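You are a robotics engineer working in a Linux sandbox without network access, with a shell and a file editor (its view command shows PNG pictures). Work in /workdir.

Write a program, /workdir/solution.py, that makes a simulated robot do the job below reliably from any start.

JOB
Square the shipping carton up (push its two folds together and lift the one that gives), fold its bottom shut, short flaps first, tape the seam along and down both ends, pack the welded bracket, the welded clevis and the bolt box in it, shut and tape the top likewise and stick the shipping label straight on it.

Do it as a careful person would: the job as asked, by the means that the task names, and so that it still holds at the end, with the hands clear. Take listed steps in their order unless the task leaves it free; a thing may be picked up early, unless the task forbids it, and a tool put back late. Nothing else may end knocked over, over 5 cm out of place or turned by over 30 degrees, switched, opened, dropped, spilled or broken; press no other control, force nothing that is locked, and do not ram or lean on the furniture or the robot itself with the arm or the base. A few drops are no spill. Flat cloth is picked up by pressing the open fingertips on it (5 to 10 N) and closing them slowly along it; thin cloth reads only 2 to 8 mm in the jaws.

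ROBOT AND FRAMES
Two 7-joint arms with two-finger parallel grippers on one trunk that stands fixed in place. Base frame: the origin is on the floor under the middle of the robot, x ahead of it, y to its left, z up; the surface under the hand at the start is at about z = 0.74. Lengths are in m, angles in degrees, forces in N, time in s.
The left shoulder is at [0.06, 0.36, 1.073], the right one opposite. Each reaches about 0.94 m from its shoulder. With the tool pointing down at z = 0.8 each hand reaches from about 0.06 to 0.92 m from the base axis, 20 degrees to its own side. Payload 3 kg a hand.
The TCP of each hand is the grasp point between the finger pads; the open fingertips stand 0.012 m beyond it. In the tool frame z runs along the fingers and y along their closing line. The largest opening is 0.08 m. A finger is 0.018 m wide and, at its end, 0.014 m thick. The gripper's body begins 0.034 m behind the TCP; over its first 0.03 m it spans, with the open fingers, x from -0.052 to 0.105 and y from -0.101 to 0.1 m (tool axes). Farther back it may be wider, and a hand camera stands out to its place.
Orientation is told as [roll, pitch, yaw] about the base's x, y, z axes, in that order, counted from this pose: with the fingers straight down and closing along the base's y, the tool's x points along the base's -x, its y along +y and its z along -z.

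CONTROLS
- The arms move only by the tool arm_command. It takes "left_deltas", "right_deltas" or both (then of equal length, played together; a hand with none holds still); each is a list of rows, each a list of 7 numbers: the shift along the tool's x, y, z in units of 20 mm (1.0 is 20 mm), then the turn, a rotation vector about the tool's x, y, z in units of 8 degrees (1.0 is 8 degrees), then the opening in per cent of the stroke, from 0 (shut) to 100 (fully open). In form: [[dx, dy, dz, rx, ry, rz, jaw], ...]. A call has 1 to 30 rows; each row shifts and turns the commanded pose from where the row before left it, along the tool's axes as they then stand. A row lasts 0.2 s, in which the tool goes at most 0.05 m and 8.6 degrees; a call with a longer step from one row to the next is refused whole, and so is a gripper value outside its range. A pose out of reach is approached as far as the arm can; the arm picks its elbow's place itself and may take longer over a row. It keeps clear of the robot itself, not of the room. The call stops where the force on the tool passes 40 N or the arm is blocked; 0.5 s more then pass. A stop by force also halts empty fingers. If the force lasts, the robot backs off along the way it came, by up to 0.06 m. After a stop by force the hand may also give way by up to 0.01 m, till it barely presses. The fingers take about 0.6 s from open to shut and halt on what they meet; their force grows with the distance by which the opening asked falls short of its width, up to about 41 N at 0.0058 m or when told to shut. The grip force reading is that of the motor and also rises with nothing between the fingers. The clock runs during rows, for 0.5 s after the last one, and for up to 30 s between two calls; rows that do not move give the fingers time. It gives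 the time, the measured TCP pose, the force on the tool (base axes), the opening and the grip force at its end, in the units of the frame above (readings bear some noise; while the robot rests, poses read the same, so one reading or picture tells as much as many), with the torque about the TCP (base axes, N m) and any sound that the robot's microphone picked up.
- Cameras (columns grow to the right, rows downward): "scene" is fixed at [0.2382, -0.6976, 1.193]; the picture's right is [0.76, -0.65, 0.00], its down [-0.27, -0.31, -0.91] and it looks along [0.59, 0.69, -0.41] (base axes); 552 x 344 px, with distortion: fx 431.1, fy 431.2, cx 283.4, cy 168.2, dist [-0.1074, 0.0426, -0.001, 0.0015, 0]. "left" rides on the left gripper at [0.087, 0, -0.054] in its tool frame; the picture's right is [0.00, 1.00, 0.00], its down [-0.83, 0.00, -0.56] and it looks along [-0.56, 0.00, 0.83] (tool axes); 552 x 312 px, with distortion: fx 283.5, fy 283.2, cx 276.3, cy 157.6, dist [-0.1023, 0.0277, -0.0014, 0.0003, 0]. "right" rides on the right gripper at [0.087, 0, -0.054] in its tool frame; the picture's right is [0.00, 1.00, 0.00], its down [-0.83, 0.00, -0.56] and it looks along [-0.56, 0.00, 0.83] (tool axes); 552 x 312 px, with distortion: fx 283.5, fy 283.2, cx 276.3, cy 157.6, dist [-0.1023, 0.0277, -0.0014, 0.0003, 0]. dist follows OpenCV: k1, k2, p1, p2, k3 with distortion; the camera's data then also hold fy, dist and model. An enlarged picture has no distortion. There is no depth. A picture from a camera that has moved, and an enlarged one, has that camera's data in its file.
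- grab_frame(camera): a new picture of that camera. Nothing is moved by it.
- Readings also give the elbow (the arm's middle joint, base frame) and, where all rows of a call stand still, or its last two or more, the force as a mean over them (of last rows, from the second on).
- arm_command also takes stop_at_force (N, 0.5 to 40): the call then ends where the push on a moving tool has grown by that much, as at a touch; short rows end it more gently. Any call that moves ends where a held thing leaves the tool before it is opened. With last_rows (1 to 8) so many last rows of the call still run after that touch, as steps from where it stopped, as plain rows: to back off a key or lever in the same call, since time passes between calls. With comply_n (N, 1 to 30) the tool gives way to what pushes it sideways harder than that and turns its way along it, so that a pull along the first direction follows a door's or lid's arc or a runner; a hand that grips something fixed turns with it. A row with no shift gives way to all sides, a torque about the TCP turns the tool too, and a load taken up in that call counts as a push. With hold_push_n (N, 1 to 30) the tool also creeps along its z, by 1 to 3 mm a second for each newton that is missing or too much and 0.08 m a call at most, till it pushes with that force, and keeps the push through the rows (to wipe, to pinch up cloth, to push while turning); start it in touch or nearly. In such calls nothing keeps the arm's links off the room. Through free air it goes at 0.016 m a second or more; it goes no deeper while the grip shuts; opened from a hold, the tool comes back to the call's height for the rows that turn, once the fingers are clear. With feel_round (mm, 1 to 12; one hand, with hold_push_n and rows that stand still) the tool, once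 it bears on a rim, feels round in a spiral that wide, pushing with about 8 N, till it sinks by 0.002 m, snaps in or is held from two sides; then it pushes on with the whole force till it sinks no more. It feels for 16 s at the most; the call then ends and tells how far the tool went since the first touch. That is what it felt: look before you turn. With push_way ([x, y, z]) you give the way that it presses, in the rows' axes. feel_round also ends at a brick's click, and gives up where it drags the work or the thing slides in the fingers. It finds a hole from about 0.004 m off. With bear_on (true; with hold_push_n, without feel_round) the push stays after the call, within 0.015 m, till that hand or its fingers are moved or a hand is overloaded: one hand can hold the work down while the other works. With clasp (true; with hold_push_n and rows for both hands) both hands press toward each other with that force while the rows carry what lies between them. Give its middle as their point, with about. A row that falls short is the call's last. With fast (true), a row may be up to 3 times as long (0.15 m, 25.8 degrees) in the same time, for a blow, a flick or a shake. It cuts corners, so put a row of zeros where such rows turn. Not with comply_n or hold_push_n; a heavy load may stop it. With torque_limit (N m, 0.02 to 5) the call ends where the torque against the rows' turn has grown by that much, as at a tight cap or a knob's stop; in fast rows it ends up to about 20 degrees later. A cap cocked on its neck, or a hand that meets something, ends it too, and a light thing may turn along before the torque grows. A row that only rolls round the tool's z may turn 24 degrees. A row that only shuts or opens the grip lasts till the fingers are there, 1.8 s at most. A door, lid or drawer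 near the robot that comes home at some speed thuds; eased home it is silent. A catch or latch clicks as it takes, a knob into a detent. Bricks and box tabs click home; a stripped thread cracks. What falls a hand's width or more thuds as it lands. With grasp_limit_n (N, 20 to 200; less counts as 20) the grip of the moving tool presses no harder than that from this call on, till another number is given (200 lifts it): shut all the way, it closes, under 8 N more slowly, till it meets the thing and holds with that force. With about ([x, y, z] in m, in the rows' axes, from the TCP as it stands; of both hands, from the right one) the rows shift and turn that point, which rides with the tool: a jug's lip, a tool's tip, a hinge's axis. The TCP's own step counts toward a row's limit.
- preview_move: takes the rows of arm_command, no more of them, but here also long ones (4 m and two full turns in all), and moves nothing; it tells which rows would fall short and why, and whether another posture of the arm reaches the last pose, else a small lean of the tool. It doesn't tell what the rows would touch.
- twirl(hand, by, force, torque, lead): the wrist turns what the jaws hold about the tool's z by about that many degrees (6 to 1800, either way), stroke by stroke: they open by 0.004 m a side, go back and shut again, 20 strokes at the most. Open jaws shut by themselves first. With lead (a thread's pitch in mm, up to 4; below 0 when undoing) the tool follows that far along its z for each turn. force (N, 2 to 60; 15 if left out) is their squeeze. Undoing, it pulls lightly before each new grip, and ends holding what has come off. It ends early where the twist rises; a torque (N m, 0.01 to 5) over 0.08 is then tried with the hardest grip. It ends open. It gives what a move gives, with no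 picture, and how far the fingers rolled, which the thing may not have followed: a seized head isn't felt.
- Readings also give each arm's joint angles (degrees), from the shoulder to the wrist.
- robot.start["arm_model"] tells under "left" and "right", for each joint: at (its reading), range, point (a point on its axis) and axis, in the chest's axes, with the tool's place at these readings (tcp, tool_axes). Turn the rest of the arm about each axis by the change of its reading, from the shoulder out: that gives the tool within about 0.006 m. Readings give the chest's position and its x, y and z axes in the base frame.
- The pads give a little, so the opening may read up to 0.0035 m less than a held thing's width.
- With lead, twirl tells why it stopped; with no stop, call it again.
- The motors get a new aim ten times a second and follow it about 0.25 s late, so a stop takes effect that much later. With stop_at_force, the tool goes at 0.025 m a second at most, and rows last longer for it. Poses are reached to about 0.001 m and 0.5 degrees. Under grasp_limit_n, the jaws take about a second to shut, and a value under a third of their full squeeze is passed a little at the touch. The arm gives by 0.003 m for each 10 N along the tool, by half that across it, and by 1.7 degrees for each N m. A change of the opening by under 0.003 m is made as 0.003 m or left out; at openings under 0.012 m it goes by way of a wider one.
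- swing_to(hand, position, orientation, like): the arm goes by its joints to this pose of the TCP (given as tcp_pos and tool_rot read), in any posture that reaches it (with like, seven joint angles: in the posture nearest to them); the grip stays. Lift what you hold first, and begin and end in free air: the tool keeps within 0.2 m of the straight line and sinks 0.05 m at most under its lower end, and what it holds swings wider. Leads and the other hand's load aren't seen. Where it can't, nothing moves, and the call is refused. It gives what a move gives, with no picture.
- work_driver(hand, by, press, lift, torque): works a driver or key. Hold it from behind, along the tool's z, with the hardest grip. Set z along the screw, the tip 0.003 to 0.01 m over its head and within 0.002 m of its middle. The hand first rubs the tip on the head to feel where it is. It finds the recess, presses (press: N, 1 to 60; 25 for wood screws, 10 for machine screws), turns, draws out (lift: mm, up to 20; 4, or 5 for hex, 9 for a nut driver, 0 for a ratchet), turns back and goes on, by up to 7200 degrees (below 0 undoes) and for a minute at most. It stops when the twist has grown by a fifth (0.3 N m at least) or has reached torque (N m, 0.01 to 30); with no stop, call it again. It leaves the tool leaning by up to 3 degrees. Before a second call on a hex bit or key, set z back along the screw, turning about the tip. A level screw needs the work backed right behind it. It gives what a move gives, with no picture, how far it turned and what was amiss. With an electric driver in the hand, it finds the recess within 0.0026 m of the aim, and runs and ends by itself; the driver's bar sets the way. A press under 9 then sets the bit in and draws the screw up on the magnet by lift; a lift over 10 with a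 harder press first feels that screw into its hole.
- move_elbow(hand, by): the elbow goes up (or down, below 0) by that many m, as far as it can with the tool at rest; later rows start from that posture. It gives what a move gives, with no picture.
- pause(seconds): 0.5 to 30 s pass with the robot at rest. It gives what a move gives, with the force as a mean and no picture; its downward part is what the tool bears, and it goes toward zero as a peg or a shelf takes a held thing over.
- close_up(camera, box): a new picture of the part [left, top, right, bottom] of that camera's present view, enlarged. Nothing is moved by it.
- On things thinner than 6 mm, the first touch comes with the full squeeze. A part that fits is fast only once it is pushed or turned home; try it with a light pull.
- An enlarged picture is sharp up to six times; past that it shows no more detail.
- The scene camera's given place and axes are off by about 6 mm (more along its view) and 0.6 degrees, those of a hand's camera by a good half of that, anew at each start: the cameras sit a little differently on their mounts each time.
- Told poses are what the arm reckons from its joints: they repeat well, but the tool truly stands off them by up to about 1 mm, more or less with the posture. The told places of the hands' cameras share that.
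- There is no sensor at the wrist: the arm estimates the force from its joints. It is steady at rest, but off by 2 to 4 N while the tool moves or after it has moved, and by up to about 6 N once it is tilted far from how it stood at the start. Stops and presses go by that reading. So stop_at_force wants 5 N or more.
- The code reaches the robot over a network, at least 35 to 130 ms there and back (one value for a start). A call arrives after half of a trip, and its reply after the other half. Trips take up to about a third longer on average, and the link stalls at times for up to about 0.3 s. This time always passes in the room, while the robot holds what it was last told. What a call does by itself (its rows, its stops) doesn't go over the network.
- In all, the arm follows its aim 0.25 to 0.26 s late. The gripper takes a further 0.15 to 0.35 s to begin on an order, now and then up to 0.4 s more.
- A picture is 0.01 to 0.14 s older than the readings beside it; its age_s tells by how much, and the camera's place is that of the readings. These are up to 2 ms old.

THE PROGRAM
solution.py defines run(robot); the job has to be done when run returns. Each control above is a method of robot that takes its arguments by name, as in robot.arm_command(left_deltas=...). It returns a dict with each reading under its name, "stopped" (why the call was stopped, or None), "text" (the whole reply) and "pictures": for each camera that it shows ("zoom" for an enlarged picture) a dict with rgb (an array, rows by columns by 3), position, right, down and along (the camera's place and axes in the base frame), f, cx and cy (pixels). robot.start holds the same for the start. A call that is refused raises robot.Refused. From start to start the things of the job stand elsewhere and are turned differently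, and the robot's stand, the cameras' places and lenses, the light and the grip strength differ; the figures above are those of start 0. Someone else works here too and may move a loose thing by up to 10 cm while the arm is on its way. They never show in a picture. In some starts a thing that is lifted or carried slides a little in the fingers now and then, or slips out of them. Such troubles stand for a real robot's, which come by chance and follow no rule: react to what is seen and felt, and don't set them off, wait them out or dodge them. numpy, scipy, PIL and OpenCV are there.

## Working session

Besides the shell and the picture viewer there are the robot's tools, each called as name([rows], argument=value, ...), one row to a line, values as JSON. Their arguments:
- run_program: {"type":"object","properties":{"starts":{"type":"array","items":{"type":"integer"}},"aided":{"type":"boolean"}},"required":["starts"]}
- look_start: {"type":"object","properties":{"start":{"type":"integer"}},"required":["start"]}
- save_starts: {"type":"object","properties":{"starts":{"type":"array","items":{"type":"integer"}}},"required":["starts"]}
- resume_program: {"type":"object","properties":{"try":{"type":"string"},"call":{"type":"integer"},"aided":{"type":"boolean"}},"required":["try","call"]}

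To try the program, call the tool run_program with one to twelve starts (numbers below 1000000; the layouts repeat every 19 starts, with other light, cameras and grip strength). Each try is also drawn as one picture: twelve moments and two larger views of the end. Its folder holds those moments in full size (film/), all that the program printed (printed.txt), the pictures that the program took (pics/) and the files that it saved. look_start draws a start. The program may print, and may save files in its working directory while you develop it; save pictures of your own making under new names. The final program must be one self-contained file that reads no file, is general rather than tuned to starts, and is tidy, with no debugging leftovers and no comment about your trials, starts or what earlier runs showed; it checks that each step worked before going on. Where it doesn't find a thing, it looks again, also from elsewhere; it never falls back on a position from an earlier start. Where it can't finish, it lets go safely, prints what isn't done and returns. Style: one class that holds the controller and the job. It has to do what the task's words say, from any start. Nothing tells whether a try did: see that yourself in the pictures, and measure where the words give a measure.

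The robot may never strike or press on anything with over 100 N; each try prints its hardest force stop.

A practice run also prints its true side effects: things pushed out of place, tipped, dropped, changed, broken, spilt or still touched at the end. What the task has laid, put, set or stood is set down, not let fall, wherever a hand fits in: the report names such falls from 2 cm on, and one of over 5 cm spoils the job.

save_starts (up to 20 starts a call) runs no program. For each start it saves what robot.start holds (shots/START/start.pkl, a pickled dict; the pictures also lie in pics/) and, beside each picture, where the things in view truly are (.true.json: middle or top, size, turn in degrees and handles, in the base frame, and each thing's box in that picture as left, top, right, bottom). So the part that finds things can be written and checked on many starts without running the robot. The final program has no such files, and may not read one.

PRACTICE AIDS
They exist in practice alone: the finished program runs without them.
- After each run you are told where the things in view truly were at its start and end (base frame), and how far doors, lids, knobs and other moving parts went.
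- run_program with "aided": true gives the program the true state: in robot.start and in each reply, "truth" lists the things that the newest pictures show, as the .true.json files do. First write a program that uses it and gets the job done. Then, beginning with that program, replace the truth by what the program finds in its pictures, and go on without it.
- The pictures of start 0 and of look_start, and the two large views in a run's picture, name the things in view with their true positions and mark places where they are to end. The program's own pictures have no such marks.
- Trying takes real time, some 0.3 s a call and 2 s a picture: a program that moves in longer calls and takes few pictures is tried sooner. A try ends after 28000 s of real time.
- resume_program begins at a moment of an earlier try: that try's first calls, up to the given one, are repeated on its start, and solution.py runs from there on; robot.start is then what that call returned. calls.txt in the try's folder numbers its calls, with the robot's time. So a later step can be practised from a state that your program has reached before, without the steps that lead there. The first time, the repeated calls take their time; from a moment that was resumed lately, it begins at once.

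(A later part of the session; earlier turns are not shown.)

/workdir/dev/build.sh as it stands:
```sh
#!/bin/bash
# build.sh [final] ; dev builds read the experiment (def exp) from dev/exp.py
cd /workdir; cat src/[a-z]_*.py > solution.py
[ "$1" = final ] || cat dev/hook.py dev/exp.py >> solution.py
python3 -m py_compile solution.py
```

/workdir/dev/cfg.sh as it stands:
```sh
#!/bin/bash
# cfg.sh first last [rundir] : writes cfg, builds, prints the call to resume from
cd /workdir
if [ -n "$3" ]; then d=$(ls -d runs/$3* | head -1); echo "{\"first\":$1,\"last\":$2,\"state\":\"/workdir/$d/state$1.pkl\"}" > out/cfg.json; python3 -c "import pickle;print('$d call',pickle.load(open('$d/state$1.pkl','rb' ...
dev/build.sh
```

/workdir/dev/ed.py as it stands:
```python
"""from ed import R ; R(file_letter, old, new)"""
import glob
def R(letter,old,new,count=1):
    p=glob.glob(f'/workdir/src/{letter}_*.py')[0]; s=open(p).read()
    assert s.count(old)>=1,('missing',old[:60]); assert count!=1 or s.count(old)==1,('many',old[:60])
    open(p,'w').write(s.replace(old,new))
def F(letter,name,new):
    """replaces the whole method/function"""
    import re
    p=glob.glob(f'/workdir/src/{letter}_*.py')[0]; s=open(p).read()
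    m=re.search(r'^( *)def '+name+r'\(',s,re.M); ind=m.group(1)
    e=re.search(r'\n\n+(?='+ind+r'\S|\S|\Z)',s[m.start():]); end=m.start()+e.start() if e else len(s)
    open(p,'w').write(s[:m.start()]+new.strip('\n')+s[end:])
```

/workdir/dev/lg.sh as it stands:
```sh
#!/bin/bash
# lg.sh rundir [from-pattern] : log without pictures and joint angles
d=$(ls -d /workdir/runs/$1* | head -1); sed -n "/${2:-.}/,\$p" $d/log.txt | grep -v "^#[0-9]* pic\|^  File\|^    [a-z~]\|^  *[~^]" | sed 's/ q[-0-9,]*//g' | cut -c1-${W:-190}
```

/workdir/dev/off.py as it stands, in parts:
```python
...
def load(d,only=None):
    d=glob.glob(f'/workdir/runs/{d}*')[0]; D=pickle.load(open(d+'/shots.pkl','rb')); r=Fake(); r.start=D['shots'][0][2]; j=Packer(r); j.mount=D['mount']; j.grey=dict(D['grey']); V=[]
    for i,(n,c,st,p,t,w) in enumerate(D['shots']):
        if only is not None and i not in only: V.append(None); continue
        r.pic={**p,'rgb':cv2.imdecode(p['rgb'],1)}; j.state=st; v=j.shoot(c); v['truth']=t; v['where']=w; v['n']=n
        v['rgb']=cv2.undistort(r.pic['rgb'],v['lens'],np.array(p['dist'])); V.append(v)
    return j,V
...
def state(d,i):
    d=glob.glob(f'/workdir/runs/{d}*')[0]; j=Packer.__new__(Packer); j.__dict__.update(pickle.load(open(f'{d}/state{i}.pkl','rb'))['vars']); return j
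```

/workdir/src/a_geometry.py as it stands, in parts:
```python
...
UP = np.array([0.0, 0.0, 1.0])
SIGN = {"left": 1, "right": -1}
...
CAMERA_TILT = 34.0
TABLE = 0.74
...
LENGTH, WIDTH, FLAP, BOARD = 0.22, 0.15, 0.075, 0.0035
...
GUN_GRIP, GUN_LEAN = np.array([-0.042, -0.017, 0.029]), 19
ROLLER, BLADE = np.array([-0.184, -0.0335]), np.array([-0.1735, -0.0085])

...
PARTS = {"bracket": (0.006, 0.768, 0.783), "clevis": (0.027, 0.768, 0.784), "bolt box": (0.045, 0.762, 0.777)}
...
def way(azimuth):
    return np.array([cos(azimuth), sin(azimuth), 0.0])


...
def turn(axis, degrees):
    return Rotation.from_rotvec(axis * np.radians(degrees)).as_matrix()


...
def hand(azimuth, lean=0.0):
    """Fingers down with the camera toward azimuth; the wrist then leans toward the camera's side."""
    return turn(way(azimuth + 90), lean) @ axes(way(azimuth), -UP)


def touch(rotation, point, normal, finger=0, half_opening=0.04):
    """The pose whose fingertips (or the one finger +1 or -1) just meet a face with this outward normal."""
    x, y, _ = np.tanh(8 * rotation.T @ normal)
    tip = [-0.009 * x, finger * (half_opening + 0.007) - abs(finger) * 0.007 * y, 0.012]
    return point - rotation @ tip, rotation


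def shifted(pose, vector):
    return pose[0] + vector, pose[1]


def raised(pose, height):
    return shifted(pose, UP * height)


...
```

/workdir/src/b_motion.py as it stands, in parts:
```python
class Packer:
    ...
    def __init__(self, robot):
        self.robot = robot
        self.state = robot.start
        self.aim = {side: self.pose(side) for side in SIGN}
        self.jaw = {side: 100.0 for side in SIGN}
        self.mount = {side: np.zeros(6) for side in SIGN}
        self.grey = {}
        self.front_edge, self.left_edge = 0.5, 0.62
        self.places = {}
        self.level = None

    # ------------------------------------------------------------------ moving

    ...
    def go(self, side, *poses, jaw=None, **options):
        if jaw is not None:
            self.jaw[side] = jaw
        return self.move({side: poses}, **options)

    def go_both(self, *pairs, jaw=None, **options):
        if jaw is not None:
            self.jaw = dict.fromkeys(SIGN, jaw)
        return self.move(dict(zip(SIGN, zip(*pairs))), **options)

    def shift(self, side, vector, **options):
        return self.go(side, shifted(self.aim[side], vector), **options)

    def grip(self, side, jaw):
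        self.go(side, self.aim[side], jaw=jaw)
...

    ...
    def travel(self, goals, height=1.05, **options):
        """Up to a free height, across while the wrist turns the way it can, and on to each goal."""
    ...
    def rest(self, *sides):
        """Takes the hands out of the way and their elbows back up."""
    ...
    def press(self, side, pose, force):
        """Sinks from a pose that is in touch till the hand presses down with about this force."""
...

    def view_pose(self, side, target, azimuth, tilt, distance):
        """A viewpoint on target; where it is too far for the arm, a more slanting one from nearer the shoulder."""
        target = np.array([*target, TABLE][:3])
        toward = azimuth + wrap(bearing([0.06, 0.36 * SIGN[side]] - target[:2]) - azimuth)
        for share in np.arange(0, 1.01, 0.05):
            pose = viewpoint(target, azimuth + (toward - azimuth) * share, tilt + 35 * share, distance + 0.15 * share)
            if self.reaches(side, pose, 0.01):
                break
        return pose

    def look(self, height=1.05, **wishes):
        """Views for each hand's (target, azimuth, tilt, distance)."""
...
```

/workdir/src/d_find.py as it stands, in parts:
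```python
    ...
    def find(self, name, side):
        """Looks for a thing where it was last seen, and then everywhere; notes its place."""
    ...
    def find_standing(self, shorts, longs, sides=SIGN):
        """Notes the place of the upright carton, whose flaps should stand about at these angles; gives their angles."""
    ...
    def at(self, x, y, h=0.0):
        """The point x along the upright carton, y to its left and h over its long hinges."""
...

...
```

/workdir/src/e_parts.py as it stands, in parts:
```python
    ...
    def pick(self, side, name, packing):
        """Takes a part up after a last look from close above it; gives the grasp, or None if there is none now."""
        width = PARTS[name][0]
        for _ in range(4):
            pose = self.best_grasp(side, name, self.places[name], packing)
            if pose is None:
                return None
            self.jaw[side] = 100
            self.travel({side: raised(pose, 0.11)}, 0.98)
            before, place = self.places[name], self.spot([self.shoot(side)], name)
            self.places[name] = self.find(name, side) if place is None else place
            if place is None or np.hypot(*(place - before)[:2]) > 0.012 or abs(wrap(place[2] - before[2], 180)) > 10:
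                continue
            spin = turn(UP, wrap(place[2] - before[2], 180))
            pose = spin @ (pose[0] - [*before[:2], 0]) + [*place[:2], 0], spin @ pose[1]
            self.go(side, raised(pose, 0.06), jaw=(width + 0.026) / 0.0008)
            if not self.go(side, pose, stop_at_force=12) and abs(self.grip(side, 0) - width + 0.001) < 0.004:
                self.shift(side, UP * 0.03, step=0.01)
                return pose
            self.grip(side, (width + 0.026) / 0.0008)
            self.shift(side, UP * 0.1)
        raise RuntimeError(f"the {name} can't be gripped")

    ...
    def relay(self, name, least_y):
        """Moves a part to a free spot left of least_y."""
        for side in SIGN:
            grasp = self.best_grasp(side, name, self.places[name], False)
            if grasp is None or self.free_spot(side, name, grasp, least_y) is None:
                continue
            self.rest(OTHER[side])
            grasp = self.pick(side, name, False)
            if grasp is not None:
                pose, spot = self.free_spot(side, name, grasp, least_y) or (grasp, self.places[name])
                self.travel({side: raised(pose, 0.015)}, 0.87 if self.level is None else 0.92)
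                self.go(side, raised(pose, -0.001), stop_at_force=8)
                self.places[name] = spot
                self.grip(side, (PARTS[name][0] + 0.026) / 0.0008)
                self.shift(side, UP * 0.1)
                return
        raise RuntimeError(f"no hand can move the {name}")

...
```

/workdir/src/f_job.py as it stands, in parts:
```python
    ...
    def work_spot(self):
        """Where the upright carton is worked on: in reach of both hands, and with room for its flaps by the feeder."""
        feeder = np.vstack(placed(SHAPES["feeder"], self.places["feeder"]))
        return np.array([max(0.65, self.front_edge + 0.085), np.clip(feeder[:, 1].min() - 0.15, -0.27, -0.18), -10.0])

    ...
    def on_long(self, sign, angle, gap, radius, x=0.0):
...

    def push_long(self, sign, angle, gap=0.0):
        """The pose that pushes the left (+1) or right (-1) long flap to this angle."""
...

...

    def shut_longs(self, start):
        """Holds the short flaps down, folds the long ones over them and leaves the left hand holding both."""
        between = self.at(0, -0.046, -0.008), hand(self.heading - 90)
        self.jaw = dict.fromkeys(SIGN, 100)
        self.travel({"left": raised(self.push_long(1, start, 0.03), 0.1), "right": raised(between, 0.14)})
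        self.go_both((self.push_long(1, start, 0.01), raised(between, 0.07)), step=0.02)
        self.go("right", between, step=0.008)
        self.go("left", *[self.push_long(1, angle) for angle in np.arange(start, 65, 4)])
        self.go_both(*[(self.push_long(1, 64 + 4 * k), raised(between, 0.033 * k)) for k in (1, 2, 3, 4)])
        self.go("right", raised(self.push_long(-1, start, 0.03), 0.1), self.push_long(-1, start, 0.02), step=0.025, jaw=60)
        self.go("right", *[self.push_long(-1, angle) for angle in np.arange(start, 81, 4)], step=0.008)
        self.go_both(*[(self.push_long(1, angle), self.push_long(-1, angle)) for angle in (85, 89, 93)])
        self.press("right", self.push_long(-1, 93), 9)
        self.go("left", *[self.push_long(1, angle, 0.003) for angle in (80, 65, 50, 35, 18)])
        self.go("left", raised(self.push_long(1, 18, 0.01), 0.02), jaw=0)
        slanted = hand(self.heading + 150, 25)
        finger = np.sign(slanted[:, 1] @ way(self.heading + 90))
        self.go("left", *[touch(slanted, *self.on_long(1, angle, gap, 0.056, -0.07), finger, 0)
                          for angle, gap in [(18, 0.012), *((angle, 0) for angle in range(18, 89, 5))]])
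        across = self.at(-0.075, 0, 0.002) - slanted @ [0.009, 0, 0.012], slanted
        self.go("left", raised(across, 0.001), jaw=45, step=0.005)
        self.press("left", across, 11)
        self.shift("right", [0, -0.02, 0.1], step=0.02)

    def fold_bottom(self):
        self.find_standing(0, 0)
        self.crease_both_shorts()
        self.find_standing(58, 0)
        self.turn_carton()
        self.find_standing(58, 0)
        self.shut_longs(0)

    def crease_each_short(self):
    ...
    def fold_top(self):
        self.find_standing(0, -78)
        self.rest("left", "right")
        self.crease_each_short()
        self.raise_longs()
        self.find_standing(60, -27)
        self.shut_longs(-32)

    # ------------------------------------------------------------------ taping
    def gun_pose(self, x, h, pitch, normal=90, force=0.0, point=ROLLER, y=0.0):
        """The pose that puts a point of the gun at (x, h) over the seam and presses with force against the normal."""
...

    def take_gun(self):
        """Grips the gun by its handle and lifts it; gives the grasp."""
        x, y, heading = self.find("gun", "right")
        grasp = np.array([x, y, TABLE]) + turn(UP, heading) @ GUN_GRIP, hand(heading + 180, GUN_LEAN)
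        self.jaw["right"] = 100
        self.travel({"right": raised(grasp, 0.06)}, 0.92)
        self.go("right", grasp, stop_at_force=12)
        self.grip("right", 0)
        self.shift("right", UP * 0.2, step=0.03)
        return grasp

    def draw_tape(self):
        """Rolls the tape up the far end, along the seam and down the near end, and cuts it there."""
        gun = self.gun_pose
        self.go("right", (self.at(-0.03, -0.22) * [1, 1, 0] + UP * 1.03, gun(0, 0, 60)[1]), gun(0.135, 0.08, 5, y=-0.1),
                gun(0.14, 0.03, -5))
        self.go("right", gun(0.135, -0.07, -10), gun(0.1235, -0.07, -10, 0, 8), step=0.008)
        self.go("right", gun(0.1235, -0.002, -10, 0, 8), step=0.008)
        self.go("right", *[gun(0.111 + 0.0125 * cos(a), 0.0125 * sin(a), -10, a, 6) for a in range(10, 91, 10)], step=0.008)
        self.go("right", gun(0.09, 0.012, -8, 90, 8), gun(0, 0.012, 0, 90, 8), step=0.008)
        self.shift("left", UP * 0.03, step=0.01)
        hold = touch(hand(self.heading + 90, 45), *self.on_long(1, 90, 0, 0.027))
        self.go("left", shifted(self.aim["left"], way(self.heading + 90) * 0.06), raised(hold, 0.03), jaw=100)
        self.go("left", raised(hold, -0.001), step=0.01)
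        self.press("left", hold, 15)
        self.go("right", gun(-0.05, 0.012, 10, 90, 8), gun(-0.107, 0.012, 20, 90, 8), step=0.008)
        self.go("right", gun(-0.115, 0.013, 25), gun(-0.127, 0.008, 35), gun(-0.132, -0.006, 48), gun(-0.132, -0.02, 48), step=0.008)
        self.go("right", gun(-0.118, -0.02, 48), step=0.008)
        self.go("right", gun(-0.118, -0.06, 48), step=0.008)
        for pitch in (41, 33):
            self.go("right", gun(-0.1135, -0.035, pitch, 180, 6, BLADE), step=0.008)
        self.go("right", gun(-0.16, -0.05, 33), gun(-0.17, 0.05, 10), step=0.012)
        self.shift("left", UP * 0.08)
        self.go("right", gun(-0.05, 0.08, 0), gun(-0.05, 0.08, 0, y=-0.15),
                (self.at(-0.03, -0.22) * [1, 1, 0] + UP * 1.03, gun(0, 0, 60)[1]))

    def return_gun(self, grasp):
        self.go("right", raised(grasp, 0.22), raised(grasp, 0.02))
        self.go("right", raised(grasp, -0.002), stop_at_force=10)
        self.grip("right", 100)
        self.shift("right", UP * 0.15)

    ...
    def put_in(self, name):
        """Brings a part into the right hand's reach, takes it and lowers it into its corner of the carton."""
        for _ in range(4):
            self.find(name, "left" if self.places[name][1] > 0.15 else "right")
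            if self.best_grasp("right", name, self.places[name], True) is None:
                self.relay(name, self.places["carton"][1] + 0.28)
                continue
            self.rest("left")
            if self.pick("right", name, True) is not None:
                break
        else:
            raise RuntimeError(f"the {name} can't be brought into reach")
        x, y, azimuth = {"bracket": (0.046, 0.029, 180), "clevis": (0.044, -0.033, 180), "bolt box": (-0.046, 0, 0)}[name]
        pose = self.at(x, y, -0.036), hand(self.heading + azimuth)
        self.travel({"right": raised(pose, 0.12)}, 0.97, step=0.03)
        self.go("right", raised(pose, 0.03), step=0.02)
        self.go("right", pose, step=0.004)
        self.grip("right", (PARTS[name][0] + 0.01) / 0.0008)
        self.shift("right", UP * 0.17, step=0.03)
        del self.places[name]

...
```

View /workdir/out/a.png

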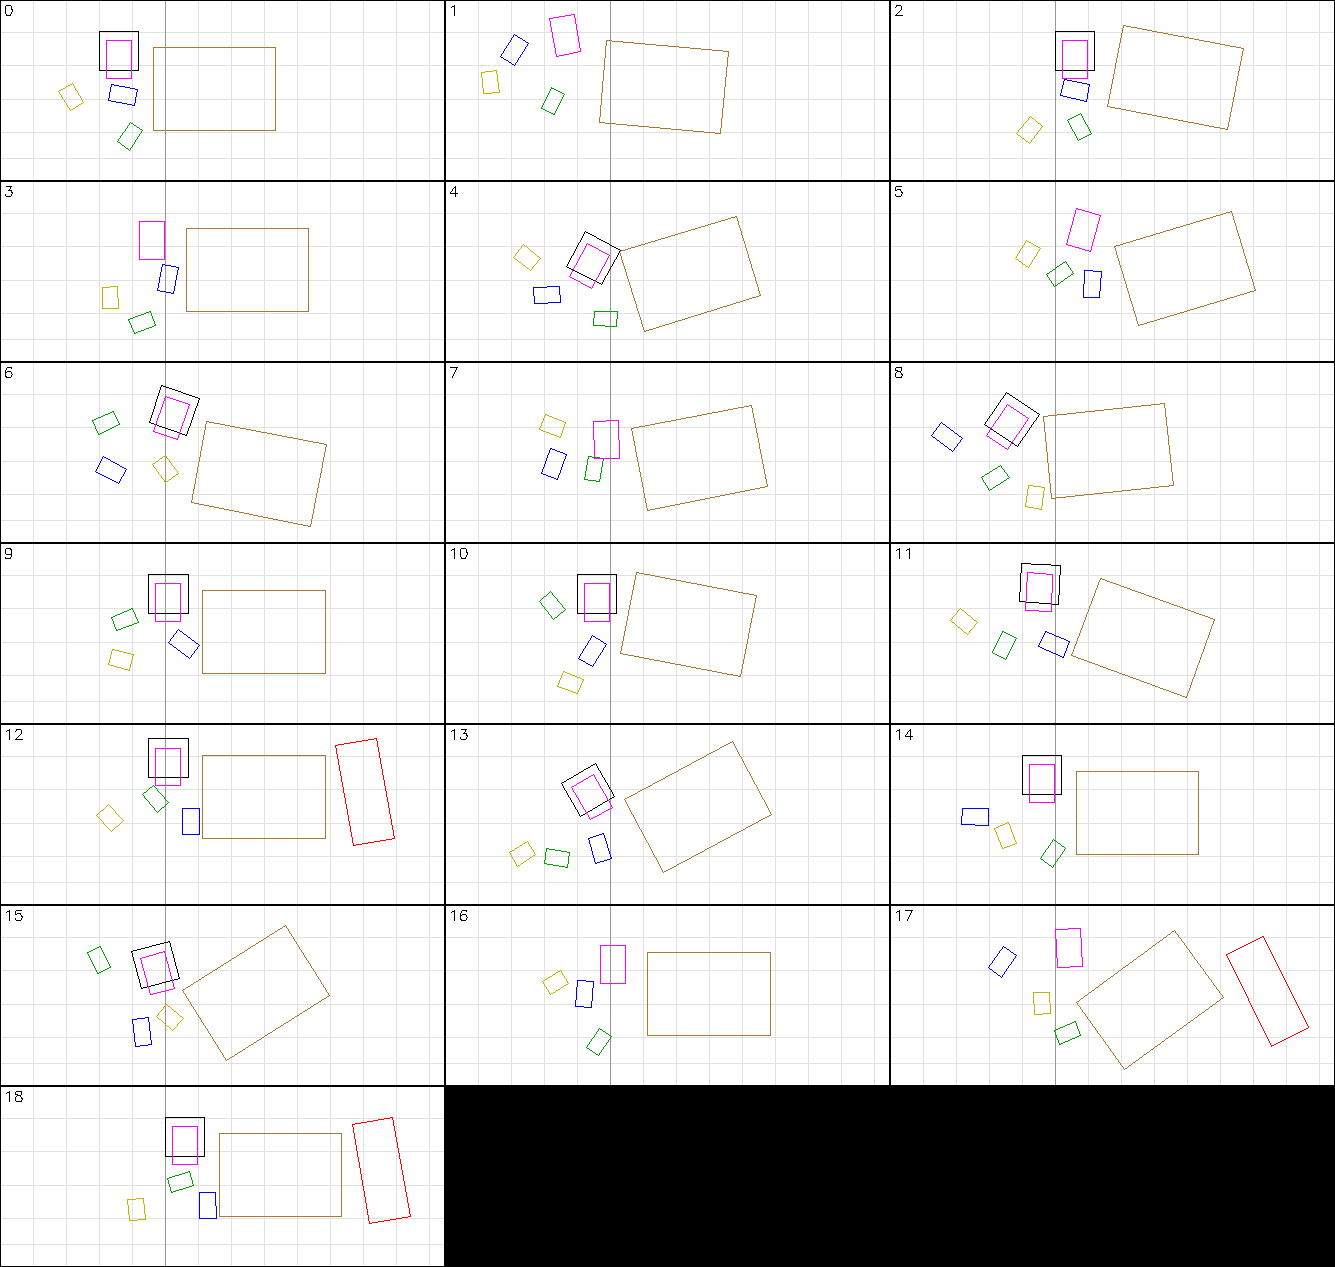

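```bash
cd /workdir/dev; python3 - <<'E'
from ed import *
R('f','return np.array([max(0.65, self.front_edge + 0.085), np.clip(feeder[:, 1].min() - 0.15, -0.27, -0.18), -10.0])',
      'return np.array([max(0.67, self.front_edge + 0.09), np.clip(feeder[:, 1].min() - 0.15, -0.27, -0.18), -8.0])')
F('f','shut_longs','''
    def tuck_longs(self, start):
        """Holds the short flaps down till the left long flap is over them, and then brings the right one over."""
        between = self.at(0, -0.046, -0.008), hand(self.heading - 90)
        self.jaw = dict.fromkeys(SIGN, 100)
        self.travel({"left": raised(self.push_long(1, start, 0.03), 0.1), "right": raised(between, 0.14)})
        self.go_both((self.push_long(1, start, 0.01), raised(between, 0.07)), step=0.02)
        self.go("right", between, step=0.008)
        self.go("left", *[self.push_long(1, angle) for angle in np.arange(start, 65, 4)])
        self.go_both(*[(self.push_long(1, 64 + 4 * k), raised(between, 0.033 * k)) for k in (1, 2, 3, 4)])
        self.go("right", raised(self.push_long(-1, start, 0.03), 0.1), self.push_long(-1, start, 0.02), step=0.025, jaw=60)
        self.go("right", *[self.push_long(-1, angle) for angle in np.arange(start, 81, 4)], step=0.008)

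    def catch_longs(self):
        """Brings both long flaps most of the way down again from where they have sprung back to."""
        self.jaw = {"left": 100, "right": 60}
        self.travel({side: self.push_long(sign, 12, 0.012) for side, sign in SIGN.items()})
        self.go_both(*[(self.push_long(1, angle), self.push_long(-1, angle)) for angle in range(12, 81, 4)])

    def hold_longs(self):
        """Presses the long flaps home and leaves the left hand holding both, at the near end of the seam."""
        self.go_both(*[(self.push_long(1, angle), self.push_long(-1, angle)) for angle in (85, 89, 93)])
        self.press("right", self.push_long(-1, 93), 9)
        self.go("left", *[self.push_long(1, angle, 0.003) for angle in (80, 65, 50, 35, 18)])
        self.go("left", raised(self.push_long(1, 18, 0.01), 0.02), jaw=0)
        slanted = hand(self.heading + 150, 25)
        finger = np.sign(slanted[:, 1] @ way(self.heading + 90))
        self.go("left", *[touch(slanted, *self.on_long(1, angle, gap, 0.056, -0.07), finger, 0)
                          for angle, gap in [(18, 0.012), *((angle, 0) for angle in range(18, 89, 5))]])
        across = self.at(-0.075, 0, 0.002) - slanted @ [0.009, 0, 0.012], slanted
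        self.go("left", raised(across, 0.001), jaw=45, step=0.005)
        self.press("left", across, 12)
        self.shift("right", [0, -0.02, 0.1], step=0.02)
''')
R('f','        self.shut_longs(0)\n','        self.tuck_longs(0)\n        self.hold_longs()\n')
R('f','        self.shut_longs(-32)\n','        self.tuck_longs(-32)\n        self.hold_longs()\n')
F('f','take_gun','''
    def take_gun(self):
        """Grips the gun by its handle and lifts it."""
        x, y, heading = self.find("gun", "right")
        grasp = np.array([x, y, TABLE]) + turn(UP, heading) @ GUN_GRIP, hand(heading + 180, GUN_LEAN)
        self.jaw["right"] = 100
        self.travel({"right": raised(grasp, 0.06)}, 0.92)
        if self.go("right", grasp, stop_at_force=12) or abs(self.grip("right", 0) - 0.022) > 0.003:
            raise RuntimeError("the tape gun's handle isn't in the jaws")
        self.carried = "right", grasp
        self.shift("right", UP * 0.03, step=0.015)
''')
F('f','draw_tape','''
    def beside_carton(self):
        """The pose through which the gun passes between lying flat and standing over the seam."""
        return self.at(0.03, -0.26) * [1, 1, 0] + UP * 0.98, self.gun_pose(0, 0, 45)[1]

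    def tape_end(self, sign, pitch):
        """Rolls the tape onto the far (+1) or near (-1) end, in short strokes: the jaws bear most under a growing push."""
        x, normal = sign * (LENGTH / 2 + BOARD + ROLLER_RADIUS), 90 - 90 * sign
        for h in np.linspace(-0.054, -0.015, 4) if sign > 0 else np.linspace(-0.007, -0.043, 4):
            self.go("right", self.gun_pose(x, h, pitch, normal, -1), self.gun_pose(x, h, pitch, normal, 6),
                    self.gun_pose(x, h + sign * 0.013, pitch, normal, 10), step=0.004)

    def cut_tape(self):
        """Tips the gun till its blade bites."""
        for pitch, force in ((44, 6), (41, 8), (44, 12), (38, 10)):
            self.go("right", self.gun_pose(-0.119, -0.033, pitch, point=BLADE), step=0.006)
            self.go("right", self.gun_pose(-LENGTH / 2 - BOARD, -0.033, pitch, 180, force, BLADE), step=0.003)
            if "snap" in self.state["text"]:
                return

    def draw_tape(self):
        """Rolls the tape up the far end, along the seam and down the near end, and cuts it there."""
        gun, top = self.gun_pose, 0.0135
        self.go("right", self.beside_carton(), gun(0.145, 0.03, 8, y=-0.12), gun(0.14, -0.02, 5))
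        self.go("right", gun(0.133, -0.054, 5), step=0.01)
        self.tape_end(1, 5)
        self.go("right", gun(0.129, -0.002, 5), gun(0.128, 0.01, 5), gun(0.12, 0.018, 5), gun(0.107, 0.018, 5), step=0.006)
        self.go("right", gun(0.107, top, 5, 90, 7), step=0.003)
        self.go("right", gun(0, top, 5, 90, 7), step=0.008)
        hold = touch(hand(self.heading + 90, 45), *self.on_long(1, 90, 0, 0.027))
        self.shift("left", UP * 0.03, step=0.01)
        self.go("left", shifted(self.aim["left"], way(self.heading + 90) * 0.06), raised(hold, 0.03), jaw=100)
        self.go("left", raised(hold, -0.001), step=0.01)
        self.press("left", hold, 18)
        self.go("right", gun(-0.106, top, 15, 90, 7), step=0.008)
        self.go("right", gun(-0.108, 0.018, 18), gun(-0.118, 0.018, 25), gun(-0.129, 0.011, 35), gun(-0.132, -0.002, 50),
                gun(-0.131, -0.007, 60), step=0.008)
        self.tape_end(-1, 60)
        self.go("right", gun(-0.131, -0.055, 60), step=0.004)
        self.cut_tape()
        self.go("right", gun(-0.14, -0.05, 42), gun(-0.145, 0.03, 25), step=0.015)
''')
F('f','return_gun','''
    def return_gun(self):
        self.go("right", self.gun_pose(-0.03, 0.06, 15, y=-0.03), self.gun_pose(0.05, 0.05, 20, y=-0.17), self.beside_carton(),
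                raised(self.carried[1], 0.05))
        self.set_down(self.carried[1])
''')
F('f','tape','''
    def taped(self):
        """Whether tape shows on the whole seam and on both ends."""
        self.rest("left")
        ends = [self.look(right=(self.at(sign * 0.085, 0), self.heading + 90 - 90 * sign, CAMERA_TILT, 0.17))[0] for sign in (1, -1)]
        return ends

    def tape(self):
        self.find_standing(90, 90, ["right"])
        self.take_gun()
        self.draw_tape()
        self.return_gun()
        self.shift("left", UP * 0.08)
        self.taped()
        self.find_standing(90, 90)
''')
R('a','ROLLER, BLADE = np.array([-0.184, -0.0335]), np.array([-0.1735, -0.0085])','ROLLER, BLADE, ROLLER_RADIUS = np.array([-0.184, -0.0335]), np.array([-0.1735, -0.0085]), 0.012')
R('b','        self.level = None\n','        self.level = None\n        self.carried = None\n')
R('b','''    def view_pose(self''','''    def set_down(self, pose):
        """Lowers the carried thing onto the work top and draws the hand up from it."""
        side = self.carried[0]
        self.go(side, raised(pose, 0.012), step=0.02)
        self.go(side, raised(pose, -0.001), stop_at_force=8)
        self.carried = None
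        self.grip(side, min(100, (self.state[side + "_width"] + 0.026) / 0.0008))
        self.shift(side, UP * 0.1)

    def view_pose(self''')
R('e','''                self.travel({side: raised(pose, 0.015)}, 0.87 if self.level is None else 0.92)
                self.go(side, raised(pose, -0.001), stop_at_force=8)
                self.places[name] = spot
                self.grip(side, (PARTS[name][0] + 0.026) / 0.0008)
                self.shift(side, UP * 0.1)
''','''                self.travel({side: raised(pose, 0.03)}, 0.87 if self.level is None else 0.92)
                self.places[name] = spot
                self.set_down(pose)
''')
R('e','''                self.shift(side, UP * 0.03, step=0.01)
''','''                self.carried = side, pose
                self.shift(side, UP * 0.03, step=0.01)
''')
R('f','''        self.grip("right", (PARTS[name][0] + 0.01) / 0.0008)
''','''        self.carried = None
        self.grip("right", (PARTS[name][0] + 0.01) / 0.0008)
''')
E
cd /workdir; dev/cfg.sh 3 8 056
```

```text
runs/056_start57 call 117
```

resume_program(try="056_start57", call=117, aided=true)

```text
start 57: the program ran to its end; ended at 475 s after 114 calls; force stops 0; side effects: none; picture: runs/069_start57/film.png
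truly, at the start (base frame, m): shipping carton middle [0.73, -0.075, 0.742], turned -90.0 degrees; welded bracket middle [0.712, 0.127, 0.759], turned -101.0 degrees; shipping carton inside top [0.685, -0.075, 0.818], turned -90.0 degrees; welded clevis middle [0.706, 0.284, 0.759], turned 32.0 degrees; bolt box middle [0.587, 0.106, 0.756], turned 147.0 degrees; shipping label middle [0.82, 0.14, 0.815], turned -90.0 degrees; shipping carton back bottom flap middle [0.641, -0.225, 0.751], turned to 0.0 degrees (shut 90.0, open 0.0); shipping carton front bottom flap middle [0.641, -0.075, 0.742], turned to 0.0 degrees (shut 90.0, open 0.0); shipping carton right bottom flap middle [0.645, -0.26, 0.744], turned to -0.0 degrees (shut 90.0, open 0.0); shipping carton left bottom flap middle [0.645, -0.04, 0.748], turned to 0.0 degrees (shut 90.0, open 0.0); shipping carton back wall middle [0.73, -0.225, 0.751], turned to 178.0 degrees (shut 90.0, open 0.0); shipping carton right wall middle [0.73, -0.26, 0.744], turned to 2.0 degrees (shut 90.0, open 0.0); shipping carton left wall middle [0.73, -0.04, 0.748], turned to 2.0 degrees (shut 90.0, open 0.0); shipping carton back top flap middle [0.819, -0.225, 0.751], turned to 0.0 degrees (shut 90.0, open 0.0); shipping carton front top flap middle [0.819, -0.075, 0.742], turned to 0.0 degrees (shut 90.0, open 0.0); shipping carton left top flap middle [0.815, -0.04, 0.748], turned to 0.0 degrees (shut 90.0, open 0.0)
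truly, at the end (base frame, m): shipping carton middle [0.663, -0.257, 0.792], turned 172.0 degrees; welded bracket middle [0.721, -0.157, 0.766], turned 172.0 degrees; shipping carton inside top [0.674, -0.181, 0.748], turned 172.0 degrees; welded clevis middle [0.575, 0.164, 0.759], turned 21.0 degrees; bolt box middle [0.58, 0.271, 0.756], turned -160.0 degrees; shipping label middle [0.82, 0.14, 0.815], turned -90.0 degrees; shipping carton back top flap middle [0.685, -0.068, 0.854], turned to -73.5 degrees (shut 90.0, open 0.0); label feeder middle [0.846, 0.14, 0.777], turned -90.0 degrees; shipping carton back wall middle [0.679, -0.104, 0.792], turned to 92.6 degrees (shut 90.0, open 0.0); shipping carton front top flap middle [0.658, -0.293, 0.854], turned to -73.7 degrees (shut 90.0, open 0.0); shipping carton back bottom flap middle [0.674, -0.142, 0.742], turned to 90.0 degrees (shut 90.0, open 0.0); shipping carton right wall middle [0.561, -0.164, 0.792], turned to 87.4 degrees (shut 90.0, open 0.0); shipping carton right top flap middle [0.561, -0.164, 0.877], turned to -0.0 degrees (shut 90.0, open 0.0); shipping carton right bottom flap middle [0.599, -0.168, 0.745], turned to 89.7 degrees (shut 90.0, open 0.0); shipping carton left bottom flap middle [0.744, -0.193, 0.745], turned to 89.7 degrees (shut 90.0, open 0.0); shipping carton front bottom flap middle [0.669, -0.219, 0.742], turned to 90.0 degrees (shut 90.0, open 0.0)
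truly, parts that move: shipping carton back bottom flap turns from 90 (shut) to 0 (open) degrees: 0 at the start, 0 to 90.4 on the way, 90 at the end; shipping carton front bottom flap turns from 90 (shut) to 0 (open) degrees: 0 at the start, 0 to 90.3 on the way, 90 at the end; shipping carton right bottom flap turns from 90 (shut) to 0 (open) degrees: -0 at the start, -0 to 90 on the way, 89.7 at the end; shipping carton left bottom flap turns from 90 (shut) to 0 (open) degrees: 0 at the start, 0 to 90 on the way, 89.7 at the end; shipping carton back wall turns from 90 (shut) to 0 (open) degrees: 178 at the start, 92.6 to 178 on the way, 92.6 at the end; shipping carton right wall turns from 90 (shut) to 0 (open) degrees: 2 at the start, 2 to 87.4 on the way, 87.4 at the end; shipping carton left wall turns from 90 (shut) to 0 (open) degrees: 2 at the start, 2 to 87.4 on the way, 87.4 at the end; shipping carton back top flap turns from 90 (shut) to 0 (open) degrees: 0 at the start, -142 to 1.5 on the way, -73.5 at the end
RuntimeError: stopped in row 10 (left hand): the held thing left the tool; the commanded pose is now
```

```bash
cd /workdir; W=150 dev/lg.sh 069 | head -150
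```

```text
==== step 3 tape the bottom after call 117 {'carton': [0.648, -0.18, -10.067, 86.945], 'gun': [0.744, -0.456, 10.713], 'feeder': [0.82, 0.14, 0.139], 
#118 229 look/travel R 679,-365,1134 F0,1,0 w48.0
#120 232 look/travel R 750,-382,1129 F0,1,-1 w48.0
  >> find_standing (90, 90, ['right']) [ 0.6457 -0.1815 -9.5737 87.9044] [ 90.     101.3372  92.5826  92.0815] match 0.76
     truth [0.63, -0.258, 0.866] -10.0 90 {'left bottom': 89.7, 'left wall': 87.4, 'front bottom': 90.0, 'back bottom': 90.0, 'back wall': 92.6, 'righ
#122 235 look/travel R 723,-473,941 F1,-1,-1 w48.0
  >> spot gun [ 0.7444 -0.4565  9.9223] match 0.74 truth ([0.744, -0.456, 0.769], 10.0, 0)
#124 240 take_gun/travel R 705,-480,829 F1,-1,1 w80.0
#125 243 tape/take_gun R 704,-480,769 F1,0,3 w80.0
#126 244 take_gun/grip R 703,-480,769 F3,-0,2 w22.0g23
#127 246 tape/take_gun R 704,-480,798 F1,-0,-5 w22.0g23
#128 250 tape/draw_tape R 799,-208,1084 F1,-0,-5 w22.0g23
#129 252 tape/draw_tape R 792,-207,1049 F1,-1,-5 w22.0g23
#130 254 draw_tape/tape_end R 774,-204,1063 F5,-0,-7 w22.7g23 !! heard: rip
#131 257 draw_tape/tape_end R 774,-204,1075 F6,-2,-6 w22.5g23 !! heard: rip
#132 260 draw_tape/tape_end R 774,-203,1088 F5,-1,-7 w22.5g23
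#133 263 draw_tape/tape_end R 774,-203,1101 F5,-2,-7 w22.5g23 !! heard: rip
#134 266 tape/draw_tape R 766,-201,1122 F1,-0,-0 w22.0g23 !! heard: rip
#135 267 tape/draw_tape R 767,-202,1122 F1,-1,13 w22.0g23
#136 270 tape/draw_tape R 663,-185,1122 F3,0,16 w22.0g24 !! heard: rip, rip
#137 272 tape/draw_tape L 576,-168,959 F-2,1,0 w36.0
#138 274 tape/draw_tape L 653,-129,964 F0,-0,-0 w79.8
#139 276 tape/draw_tape L 653,-129,934 F-0,0,2 w79.8
#140 277 draw_tape/press L 653,-129,933 F-3,0,11 w80.0
#141 278 draw_tape/press L 653,-129,933 F-2,1,16 w80.0
#142 282 tape/draw_tape R 525,-162,1118 F4,-1,10 w23.2g23 !! heard: rip, rip, rip
#143 288 tape/draw_tape R 374,-136,1030 F1,0,-5 w22.0g23 !! heard: rip
#144 290 draw_tape/tape_end R 385,-137,1021 F-5,3,-2 w22.5g23 !! heard: rip
#145 292 draw_tape/tape_end R 385,-137,1008 F-5,2,-3 w22.5g23 !! heard: rip
#146 294 draw_tape/tape_end R 385,-138,996 F-3,1,-3 w22.5g23
#147 297 draw_tape/tape_end R 385,-138,984 F-4,1,-3 w22.5g23
#148 298 tape/draw_tape R 374,-136,982 F2,0,-5 w22.5g23
#149 300 draw_tape/cut_tape R 414,-142,1013 F-0,-0,-6 w22.5g23
#150 302 draw_tape/cut_tape R 423,-144,1015 F-1,0,-5 w22.5g23
#151 303 draw_tape/cut_tape R 421,-144,1019 F2,1,-8 w22.5g23
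#152 304 draw_tape/cut_tape R 431,-146,1022 F-3,1,-5 w22.5g23 !! heard: snap
#153 307 tape/draw_tape R 454,-149,1126 F-0,0,-6 w22.2g23
#154 313 tape/return_gun R 705,-480,817 F0,0,-3 w22.0g23
#155 314 return_gun/set_down R 705,-480,778 F0,-0,-2 w22.0g23
#156 315 return_gun/set_down R 705,-479,769 F0,-0,4 w22.0g24
#157 316 set_down/grip R 706,-479,770 F2,-0,2 w48.0
#158 318 return_gun/set_down R 704,-479,865 F2,-0,-0 w48.0
#159 319 tape L 654,-128,1004 F0,0,-1 w79.8
#160 323 rest/travel L 498,421,1068 F0,-1,0 w79.8
#161 325 taped/rest L 500,420,1070 F1,-1,1 w79.8
#162 331 look/travel R 736,-195,1002 F1,-0,0 w48.0
#164 337 look/travel R 552,-165,1002 F-0,-1,0 w48.0
#166 341 look/travel L 613,3,1136 F1,0,0 w79.8 R 678,-365,1131 F1,-1,-2 w48.0
  >> find_standing (90, 90) [ 0.6466 -0.1819 -9.428  87.1966] [86.122  83.2473 89.7657 83.461 ] match 0.89
     truth [0.631, -0.257, 0.866] -9.0 90 {'front bottom': 90.2, 'back bottom': 90.3, 'right bottom': 90.0, 'left bottom': 90.0, 'back wall': 92.6, 'r
==== step 4 turn the carton over after call 168 {'carton': [0.647, -0.182, -9.428, 87.197], 'gun': [0.744, -0.456, 9.922], 'feeder': [0.82, 0.14, 0.13
#169 345 rest/travel L 500,420,1070 F0,-1,0 w79.8 R 500,-420,1068 F1,-0,0 w48.0
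#170 348 flip/rest R 500,-420,1070 F1,-1,1 w48.0
#171 351 flip/travel L 682,34,1039 F0,-1,1 w47.8 R 610,-399,1037 F0,-1,1 w48.0
#172 354 turn_over/flip L 664,-75,845 F1,-0,-2 w47.8 R 628,-292,842 F-0,0,-2 w48.0
#173 357 turn_over/flip L 663,-91,845 F1,12,-0 w48.0 R 632,-275,842 F-1,-12,-1 w48.0
#174 358 turn_over/flip L 685,-88,940 F1,12,-1 w47.8 R 657,-273,937 F-1,-12,-3 w48.0
#175 365 turn_over/flip L 684,-89,939 F2,12,-1 w48.0 R 656,-273,935 F-2,-12,-2 w48.0
#176 367 turn_over/flip L 684,-89,943 F0,13,-1 w48.3 R 658,-274,942 F-0,-13,-3 w48.0
#177 369 turn_over/flip L 684,-89,851 F0,12,-0 w48.0 R 658,-274,848 F0,-12,-1 w48.0
#178 371 turn_over/flip L 685,-88,835 F-0,-0,-0 w47.8 R 659,-273,835 F1,-2,-1 w48.0 !! stopped in row 7 (right hand): the force on the tool changed by
#179 373 turn_over/flip L 689,-61,835 F0,-0,-1 w47.8 R 655,-301,835 F0,-1,-2 w48.0
#180 374 turn_over/flip L 690,-37,979 F1,-1,-0 w47.8 R 650,-324,979 F1,-0,-2 w48.0
#181 377 look/travel L 637,5,1060 F1,-1,1 w47.8 R 703,-365,1060 F1,-1,-1 w48.0
  >> find_standing (0, 0) [ 0.6718 -0.1806 -8.5794 92.3842] [0.2052 2.041  0.3602 1.8346] match 0.91
     truth [0.664, -0.257, 0.792] 172.0 90 {'front top': 1.1, 'back top': 1.0, 'left top': 0.0, 'right top': -0.0, 'back wall': 92.6, 'left wall': 87.
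#184 381 spread/travel L 680,-122,917 F-0,-1,-0 w63.8 R 663,-239,916 F1,-0,-1 w64.0
#185 388 turn_over/spread L 691,-56,808 F1,1,6 w63.8 R 653,-306,806 F-1,-2,3 w64.0
#186 390 turn_over/spread L 691,-51,862 F0,-0,2 w63.8 R 652,-310,861 F1,0,-2 w64.0
#187 391 turn_over/spread L 690,-51,941 F-0,-1,0 w63.8 R 651,-311,941 F1,-0,-1 w64.0
==== step 5 pack the parts after call 187 {'carton': [0.672, -0.181, -8.579, 92.384], 'gun': [0.744, -0.456, 9.922], 'feeder': [0.82, 0.14, 0.139], 'b
#188 393 look/travel L 639,4,1060 F1,-1,-0 w63.8 R 704,-365,1060 F-1,0,-1 w64.0
  >> find_standing (0, -78) [ 0.6716 -0.1801 -8.4126 92.4292] [  0.0652 -74.6445   0.3749 -75.0074] match 0.83
     truth [0.663, -0.257, 0.792] 172.0 90 {'back top': -73.5, 'front top': -73.8, 'right top': -0.0, 'left top': 0.0, 'back wall': 92.6, 'right wall'
#191 398 look/travel L 553,450,929 F1,-0,-0 w63.8
  >> spot bracket [ 0.5785  0.4499 19.9581] match 1.00 truth ([0.578, 0.45, 0.759], -160.0, 0)
#193 402 rest/travel R 499,-421,1070 F2,0,-1 w64.0
#194 405 pick/travel L 577,449,878 F0,-1,3 w79.8
  >> spot bracket [ 0.5783  0.4497 20.3459] match 0.93 truth ([0.578, 0.45, 0.759], -160.0, 0)
#196 407 relay/pick L 576,450,828 F1,-1,1 w31.8
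#197 410 relay/pick L 578,449,768 F0,-1,2 w31.8
#198 411 pick/grip L 577,449,767 F-0,-0,2 w6.0g22
#199 412 relay/pick L 577,449,797 F1,0,-2 w6.0g23
#200 416 relay/travel L 579,159,798 F-1,-1,-2 w6.0g23
#201 417 relay/set_down L 579,159,780 F-0,-1,-1 w6.0g23
#202 418 relay/set_down L 579,160,767 F-0,0,-1 w6.0g23
#203 419 set_down/grip L 579,160,767 F-0,-0,1 w32.0
#204 421 relay/set_down L 578,160,867 F0,-1,1 w32.0
#205 424 look/travel L 554,159,930 F1,-0,1 w32.0
  >> spot bracket [ 0.5799  0.1598 20.4609] match 0.99 truth ([0.58, 0.16, 0.759], -160.0, 0)
#207 427 rest/travel L 499,420,1070 F1,-0,1 w32.0
#208 431 pick/travel R 580,160,894 F1,-1,-1 w80.0
  >> spot bracket [ 0.5813  0.1592 20.416 ] match 0.79 truth ([0.58, 0.16, 0.759], -160.0, 0)
#210 433 put_in/pick R 581,159,844 F1,-1,0 w31.8
#211 436 put_in/pick R 581,159,784 F0,-0,-0 w31.8
#212 437 pick/grip R 581,159,784 F-0,-1,-0 w5.7g22
#213 439 put_in/pick R 581,158,814 F1,0,-4 w5.7g23
#214 443 put_in/travel R 722,-159,928 F-0,-1,-2 w5.7g23
#215 445 pack/put_in R 721,-158,838 F0,-1,-2 w5.7g23
#216 447 pack/put_in R 722,-158,810 F1,-0,2 w5.7g23
#217 448 put_in/grip R 722,-158,810 F0,-1,1 w15.8
#218 450 pack/put_in R 720,-159,977 F1,-0,-2 w15.8
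#219 454 look/travel L 639,5,1059 F1,0,1 w32.0 R 704,-365,1060 F1,-0,-1 w15.8
  >> find_standing (0, -78) [ 0.6713 -0.1804 -8.4653 92.4841] [  0.0162 -75.2142   0.5388 -75.1608] match 0.82
     truth [0.663, -0.257, 0.792] 172.0 90 {'back top': -73.5, 'front top': -73.7, 'right top': -0.0, 'left top': 0.0, 'back wall': 92.6, 'right wall'
#222 459 look/travel L 680,285,929 F1,-1,1 w32.0
  >> spot clevis [ 0.7061  0.2838 32.0705] match 1.00 truth ([0.706, 0.284, 0.759], 32.0, 0)
#224 463 rest/travel R 500,-421,1071 F2,-0,-0 w15.8
#225 466 pick/travel L 705,284,878 F-0,-1,2 w79.5
  >> spot clevis [ 0.7058  0.2836 32.0931] match 1.00 truth ([0.706, 0.284, 0.759], 32.0, 0)
#227 467 relay/pick L 705,285,828 F1,-1,1 w52.5
#228 470 relay/pick L 704,284,768 F1,-0,2 w52.5
#229 471 pick/grip L 704,284,768 F0,-1,2 w28.0g23
#230 472 relay/pick L 705,285,796 F1,-1,-1 w27.8g23
#231 475 relay/travel L 578,160,798 F-0,-1,1 w0.0g18 !! stopped in row 10 (left hand): the held thing left the tool; the commanded pose is now the mea
Traceback (most recent call last):
RuntimeError: stopped in row 10 (left hand): the held thing left the tool; the commanded pose is now the measured one
```

```bash
cd /workdir; cat dev/off.py; python3 - <<'E'
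import pickle,cv2,numpy as np
d=pickle.load(open('/workdir/runs/069_start57/shots.pkl','rb'))
ims=[cv2.imdecode(s[3]['rgb'],1)[...,::-1] for s in d['shots']]
print([(i,s[0],s[1],s[5][-2:]) for i,s in enumerate(d['shots'])])
cv2.imwrite('/workdir/out/a.png',np.vstack([np.hstack([ims[i] for i in r]) for r in ((3,4,5),(6,15,16))]))
E
```

```text
"""offline replay of a run's pictures: j,V,S=load(dir)"""
import sys,pickle,time,glob; sys.path.insert(0,'/workdir/dev')
from PIL import Image
exec(''.join(open(f).read() for f in sorted(glob.glob('/workdir/src/[a-z]_*.py'))))
np.set_printoptions(precision=4,suppress=True,linewidth=200)
NAMES = {'bracket': 'welded bracket', 'clevis': 'welded clevis', 'bolt box': 'bolt box', 'feeder': 'label feeder', 'gun': 'red tape gun', 'label': 'shipping label'}
class Fake:
    def grab_frame(s,camera): return {'pictures':{camera:s.pic}}
def load(d,only=None):
    d=glob.glob(f'/workdir/runs/{d}*')[0]; D=pickle.load(open(d+'/shots.pkl','rb')); r=Fake(); r.start=D['shots'][0][2]; j=Packer(r); j.mount=D['mount']; j.grey=dict(D['grey']); V=[]
    for i,(n,c,st,p,t,w) in enumerate(D['shots']):
        if only is not None and i not in only: V.append(None); continue
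        r.pic={**p,'rgb':cv2.imdecode(p['rgb'],1)}; j.state=st; v=j.shoot(c); v['truth']=t; v['where']=w; v['n']=n
        v['rgb']=cv2.undistort(r.pic['rgb'],v['lens'],np.array(p['dist'])); V.append(v)
    return j,V
def overlay(j,v,groups=(),S=1.5,text='',mask=None):
    im=v['rgb'] if mask is None else np.dstack([(j.colour(v,mask)*255).astype(np.uint8)]*3)
    im=cv2.resize(im,None,fx=S,fy=S,interpolation=cv2.INTER_CUBIC)
    for sol in groups:
        px=j.project(v,np.vstack(sol)); w,n=j.silhouette(px,[len(s) for s in sol])
        for q in (w@px+.5)*S-.5:
            if abs(q).max()<5000: cv2.circle(im,(int(q[0]*8),int(q[1]*8)),6,(255,0,255),-1,cv2.LINE_AA,3)
    h=cv2.resize((~v['open']).astype(np.uint8),None,fx=S,fy=S)>0; im[h]=im[h]*.6
    cv2.putText(im,str(text),(4,14),0,.5,(255,255,0)); return im
def sheet(ims,cols=2):
    ims=list(ims)+[ims[0]*0]*(-len(ims)%cols); Image.fromarray(np.vstack([np.hstack(ims[i:i+cols]) for i in range(0,len(ims),cols)])).save('/workdir/out/a.png')
def alltruth(V):
    T={}
    for v in V:
        if v: T.update(v['truth'])
    return T
def state(d,i):
    d=glob.glob(f'/workdir/runs/{d}*')[0]; j=Packer.__new__(Packer); j.__dict__.update(pickle.load(open(f'{d}/state{i}.pkl','rb'))['vars']); return j
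[(0, 119, 'right', ['look', 'shoot']), (1, 121, 'right', ['look', 'shoot']), (2, 123, 'right', ['look', 'shoot']), (3, 163, 'right', ['look', 'shoot']), (4, 165, 'right', ['look', 'shoot']), (5, 167, 'left', ['look', 'shoot']), (6, 168, 'right', ['look', 'shoot']), (7, 182, 'left', ['look', 'shoot']), (8, 183, 'right', ['look', 'shoot']), (9, 189, 'left', ['look', 'shoot']), (10, 190, 'right', ['look', 'shoot']), (11, 192, 'left', ['look', 'shoot']), (12, 195, 'left', ['pick', 'shoot']), (13, 206, 'left', ['look', 'shoot']), (14, 209, 'right', ['pick', 'shoot']), (15, 220, 'left', ['look', 'shoot']), (16, 221, 'right', ['look', 'shoot']), (17, 223, 'left', ['look', 'shoot']), (18, 226, 'left', ['pick', 'shoot'])]
```

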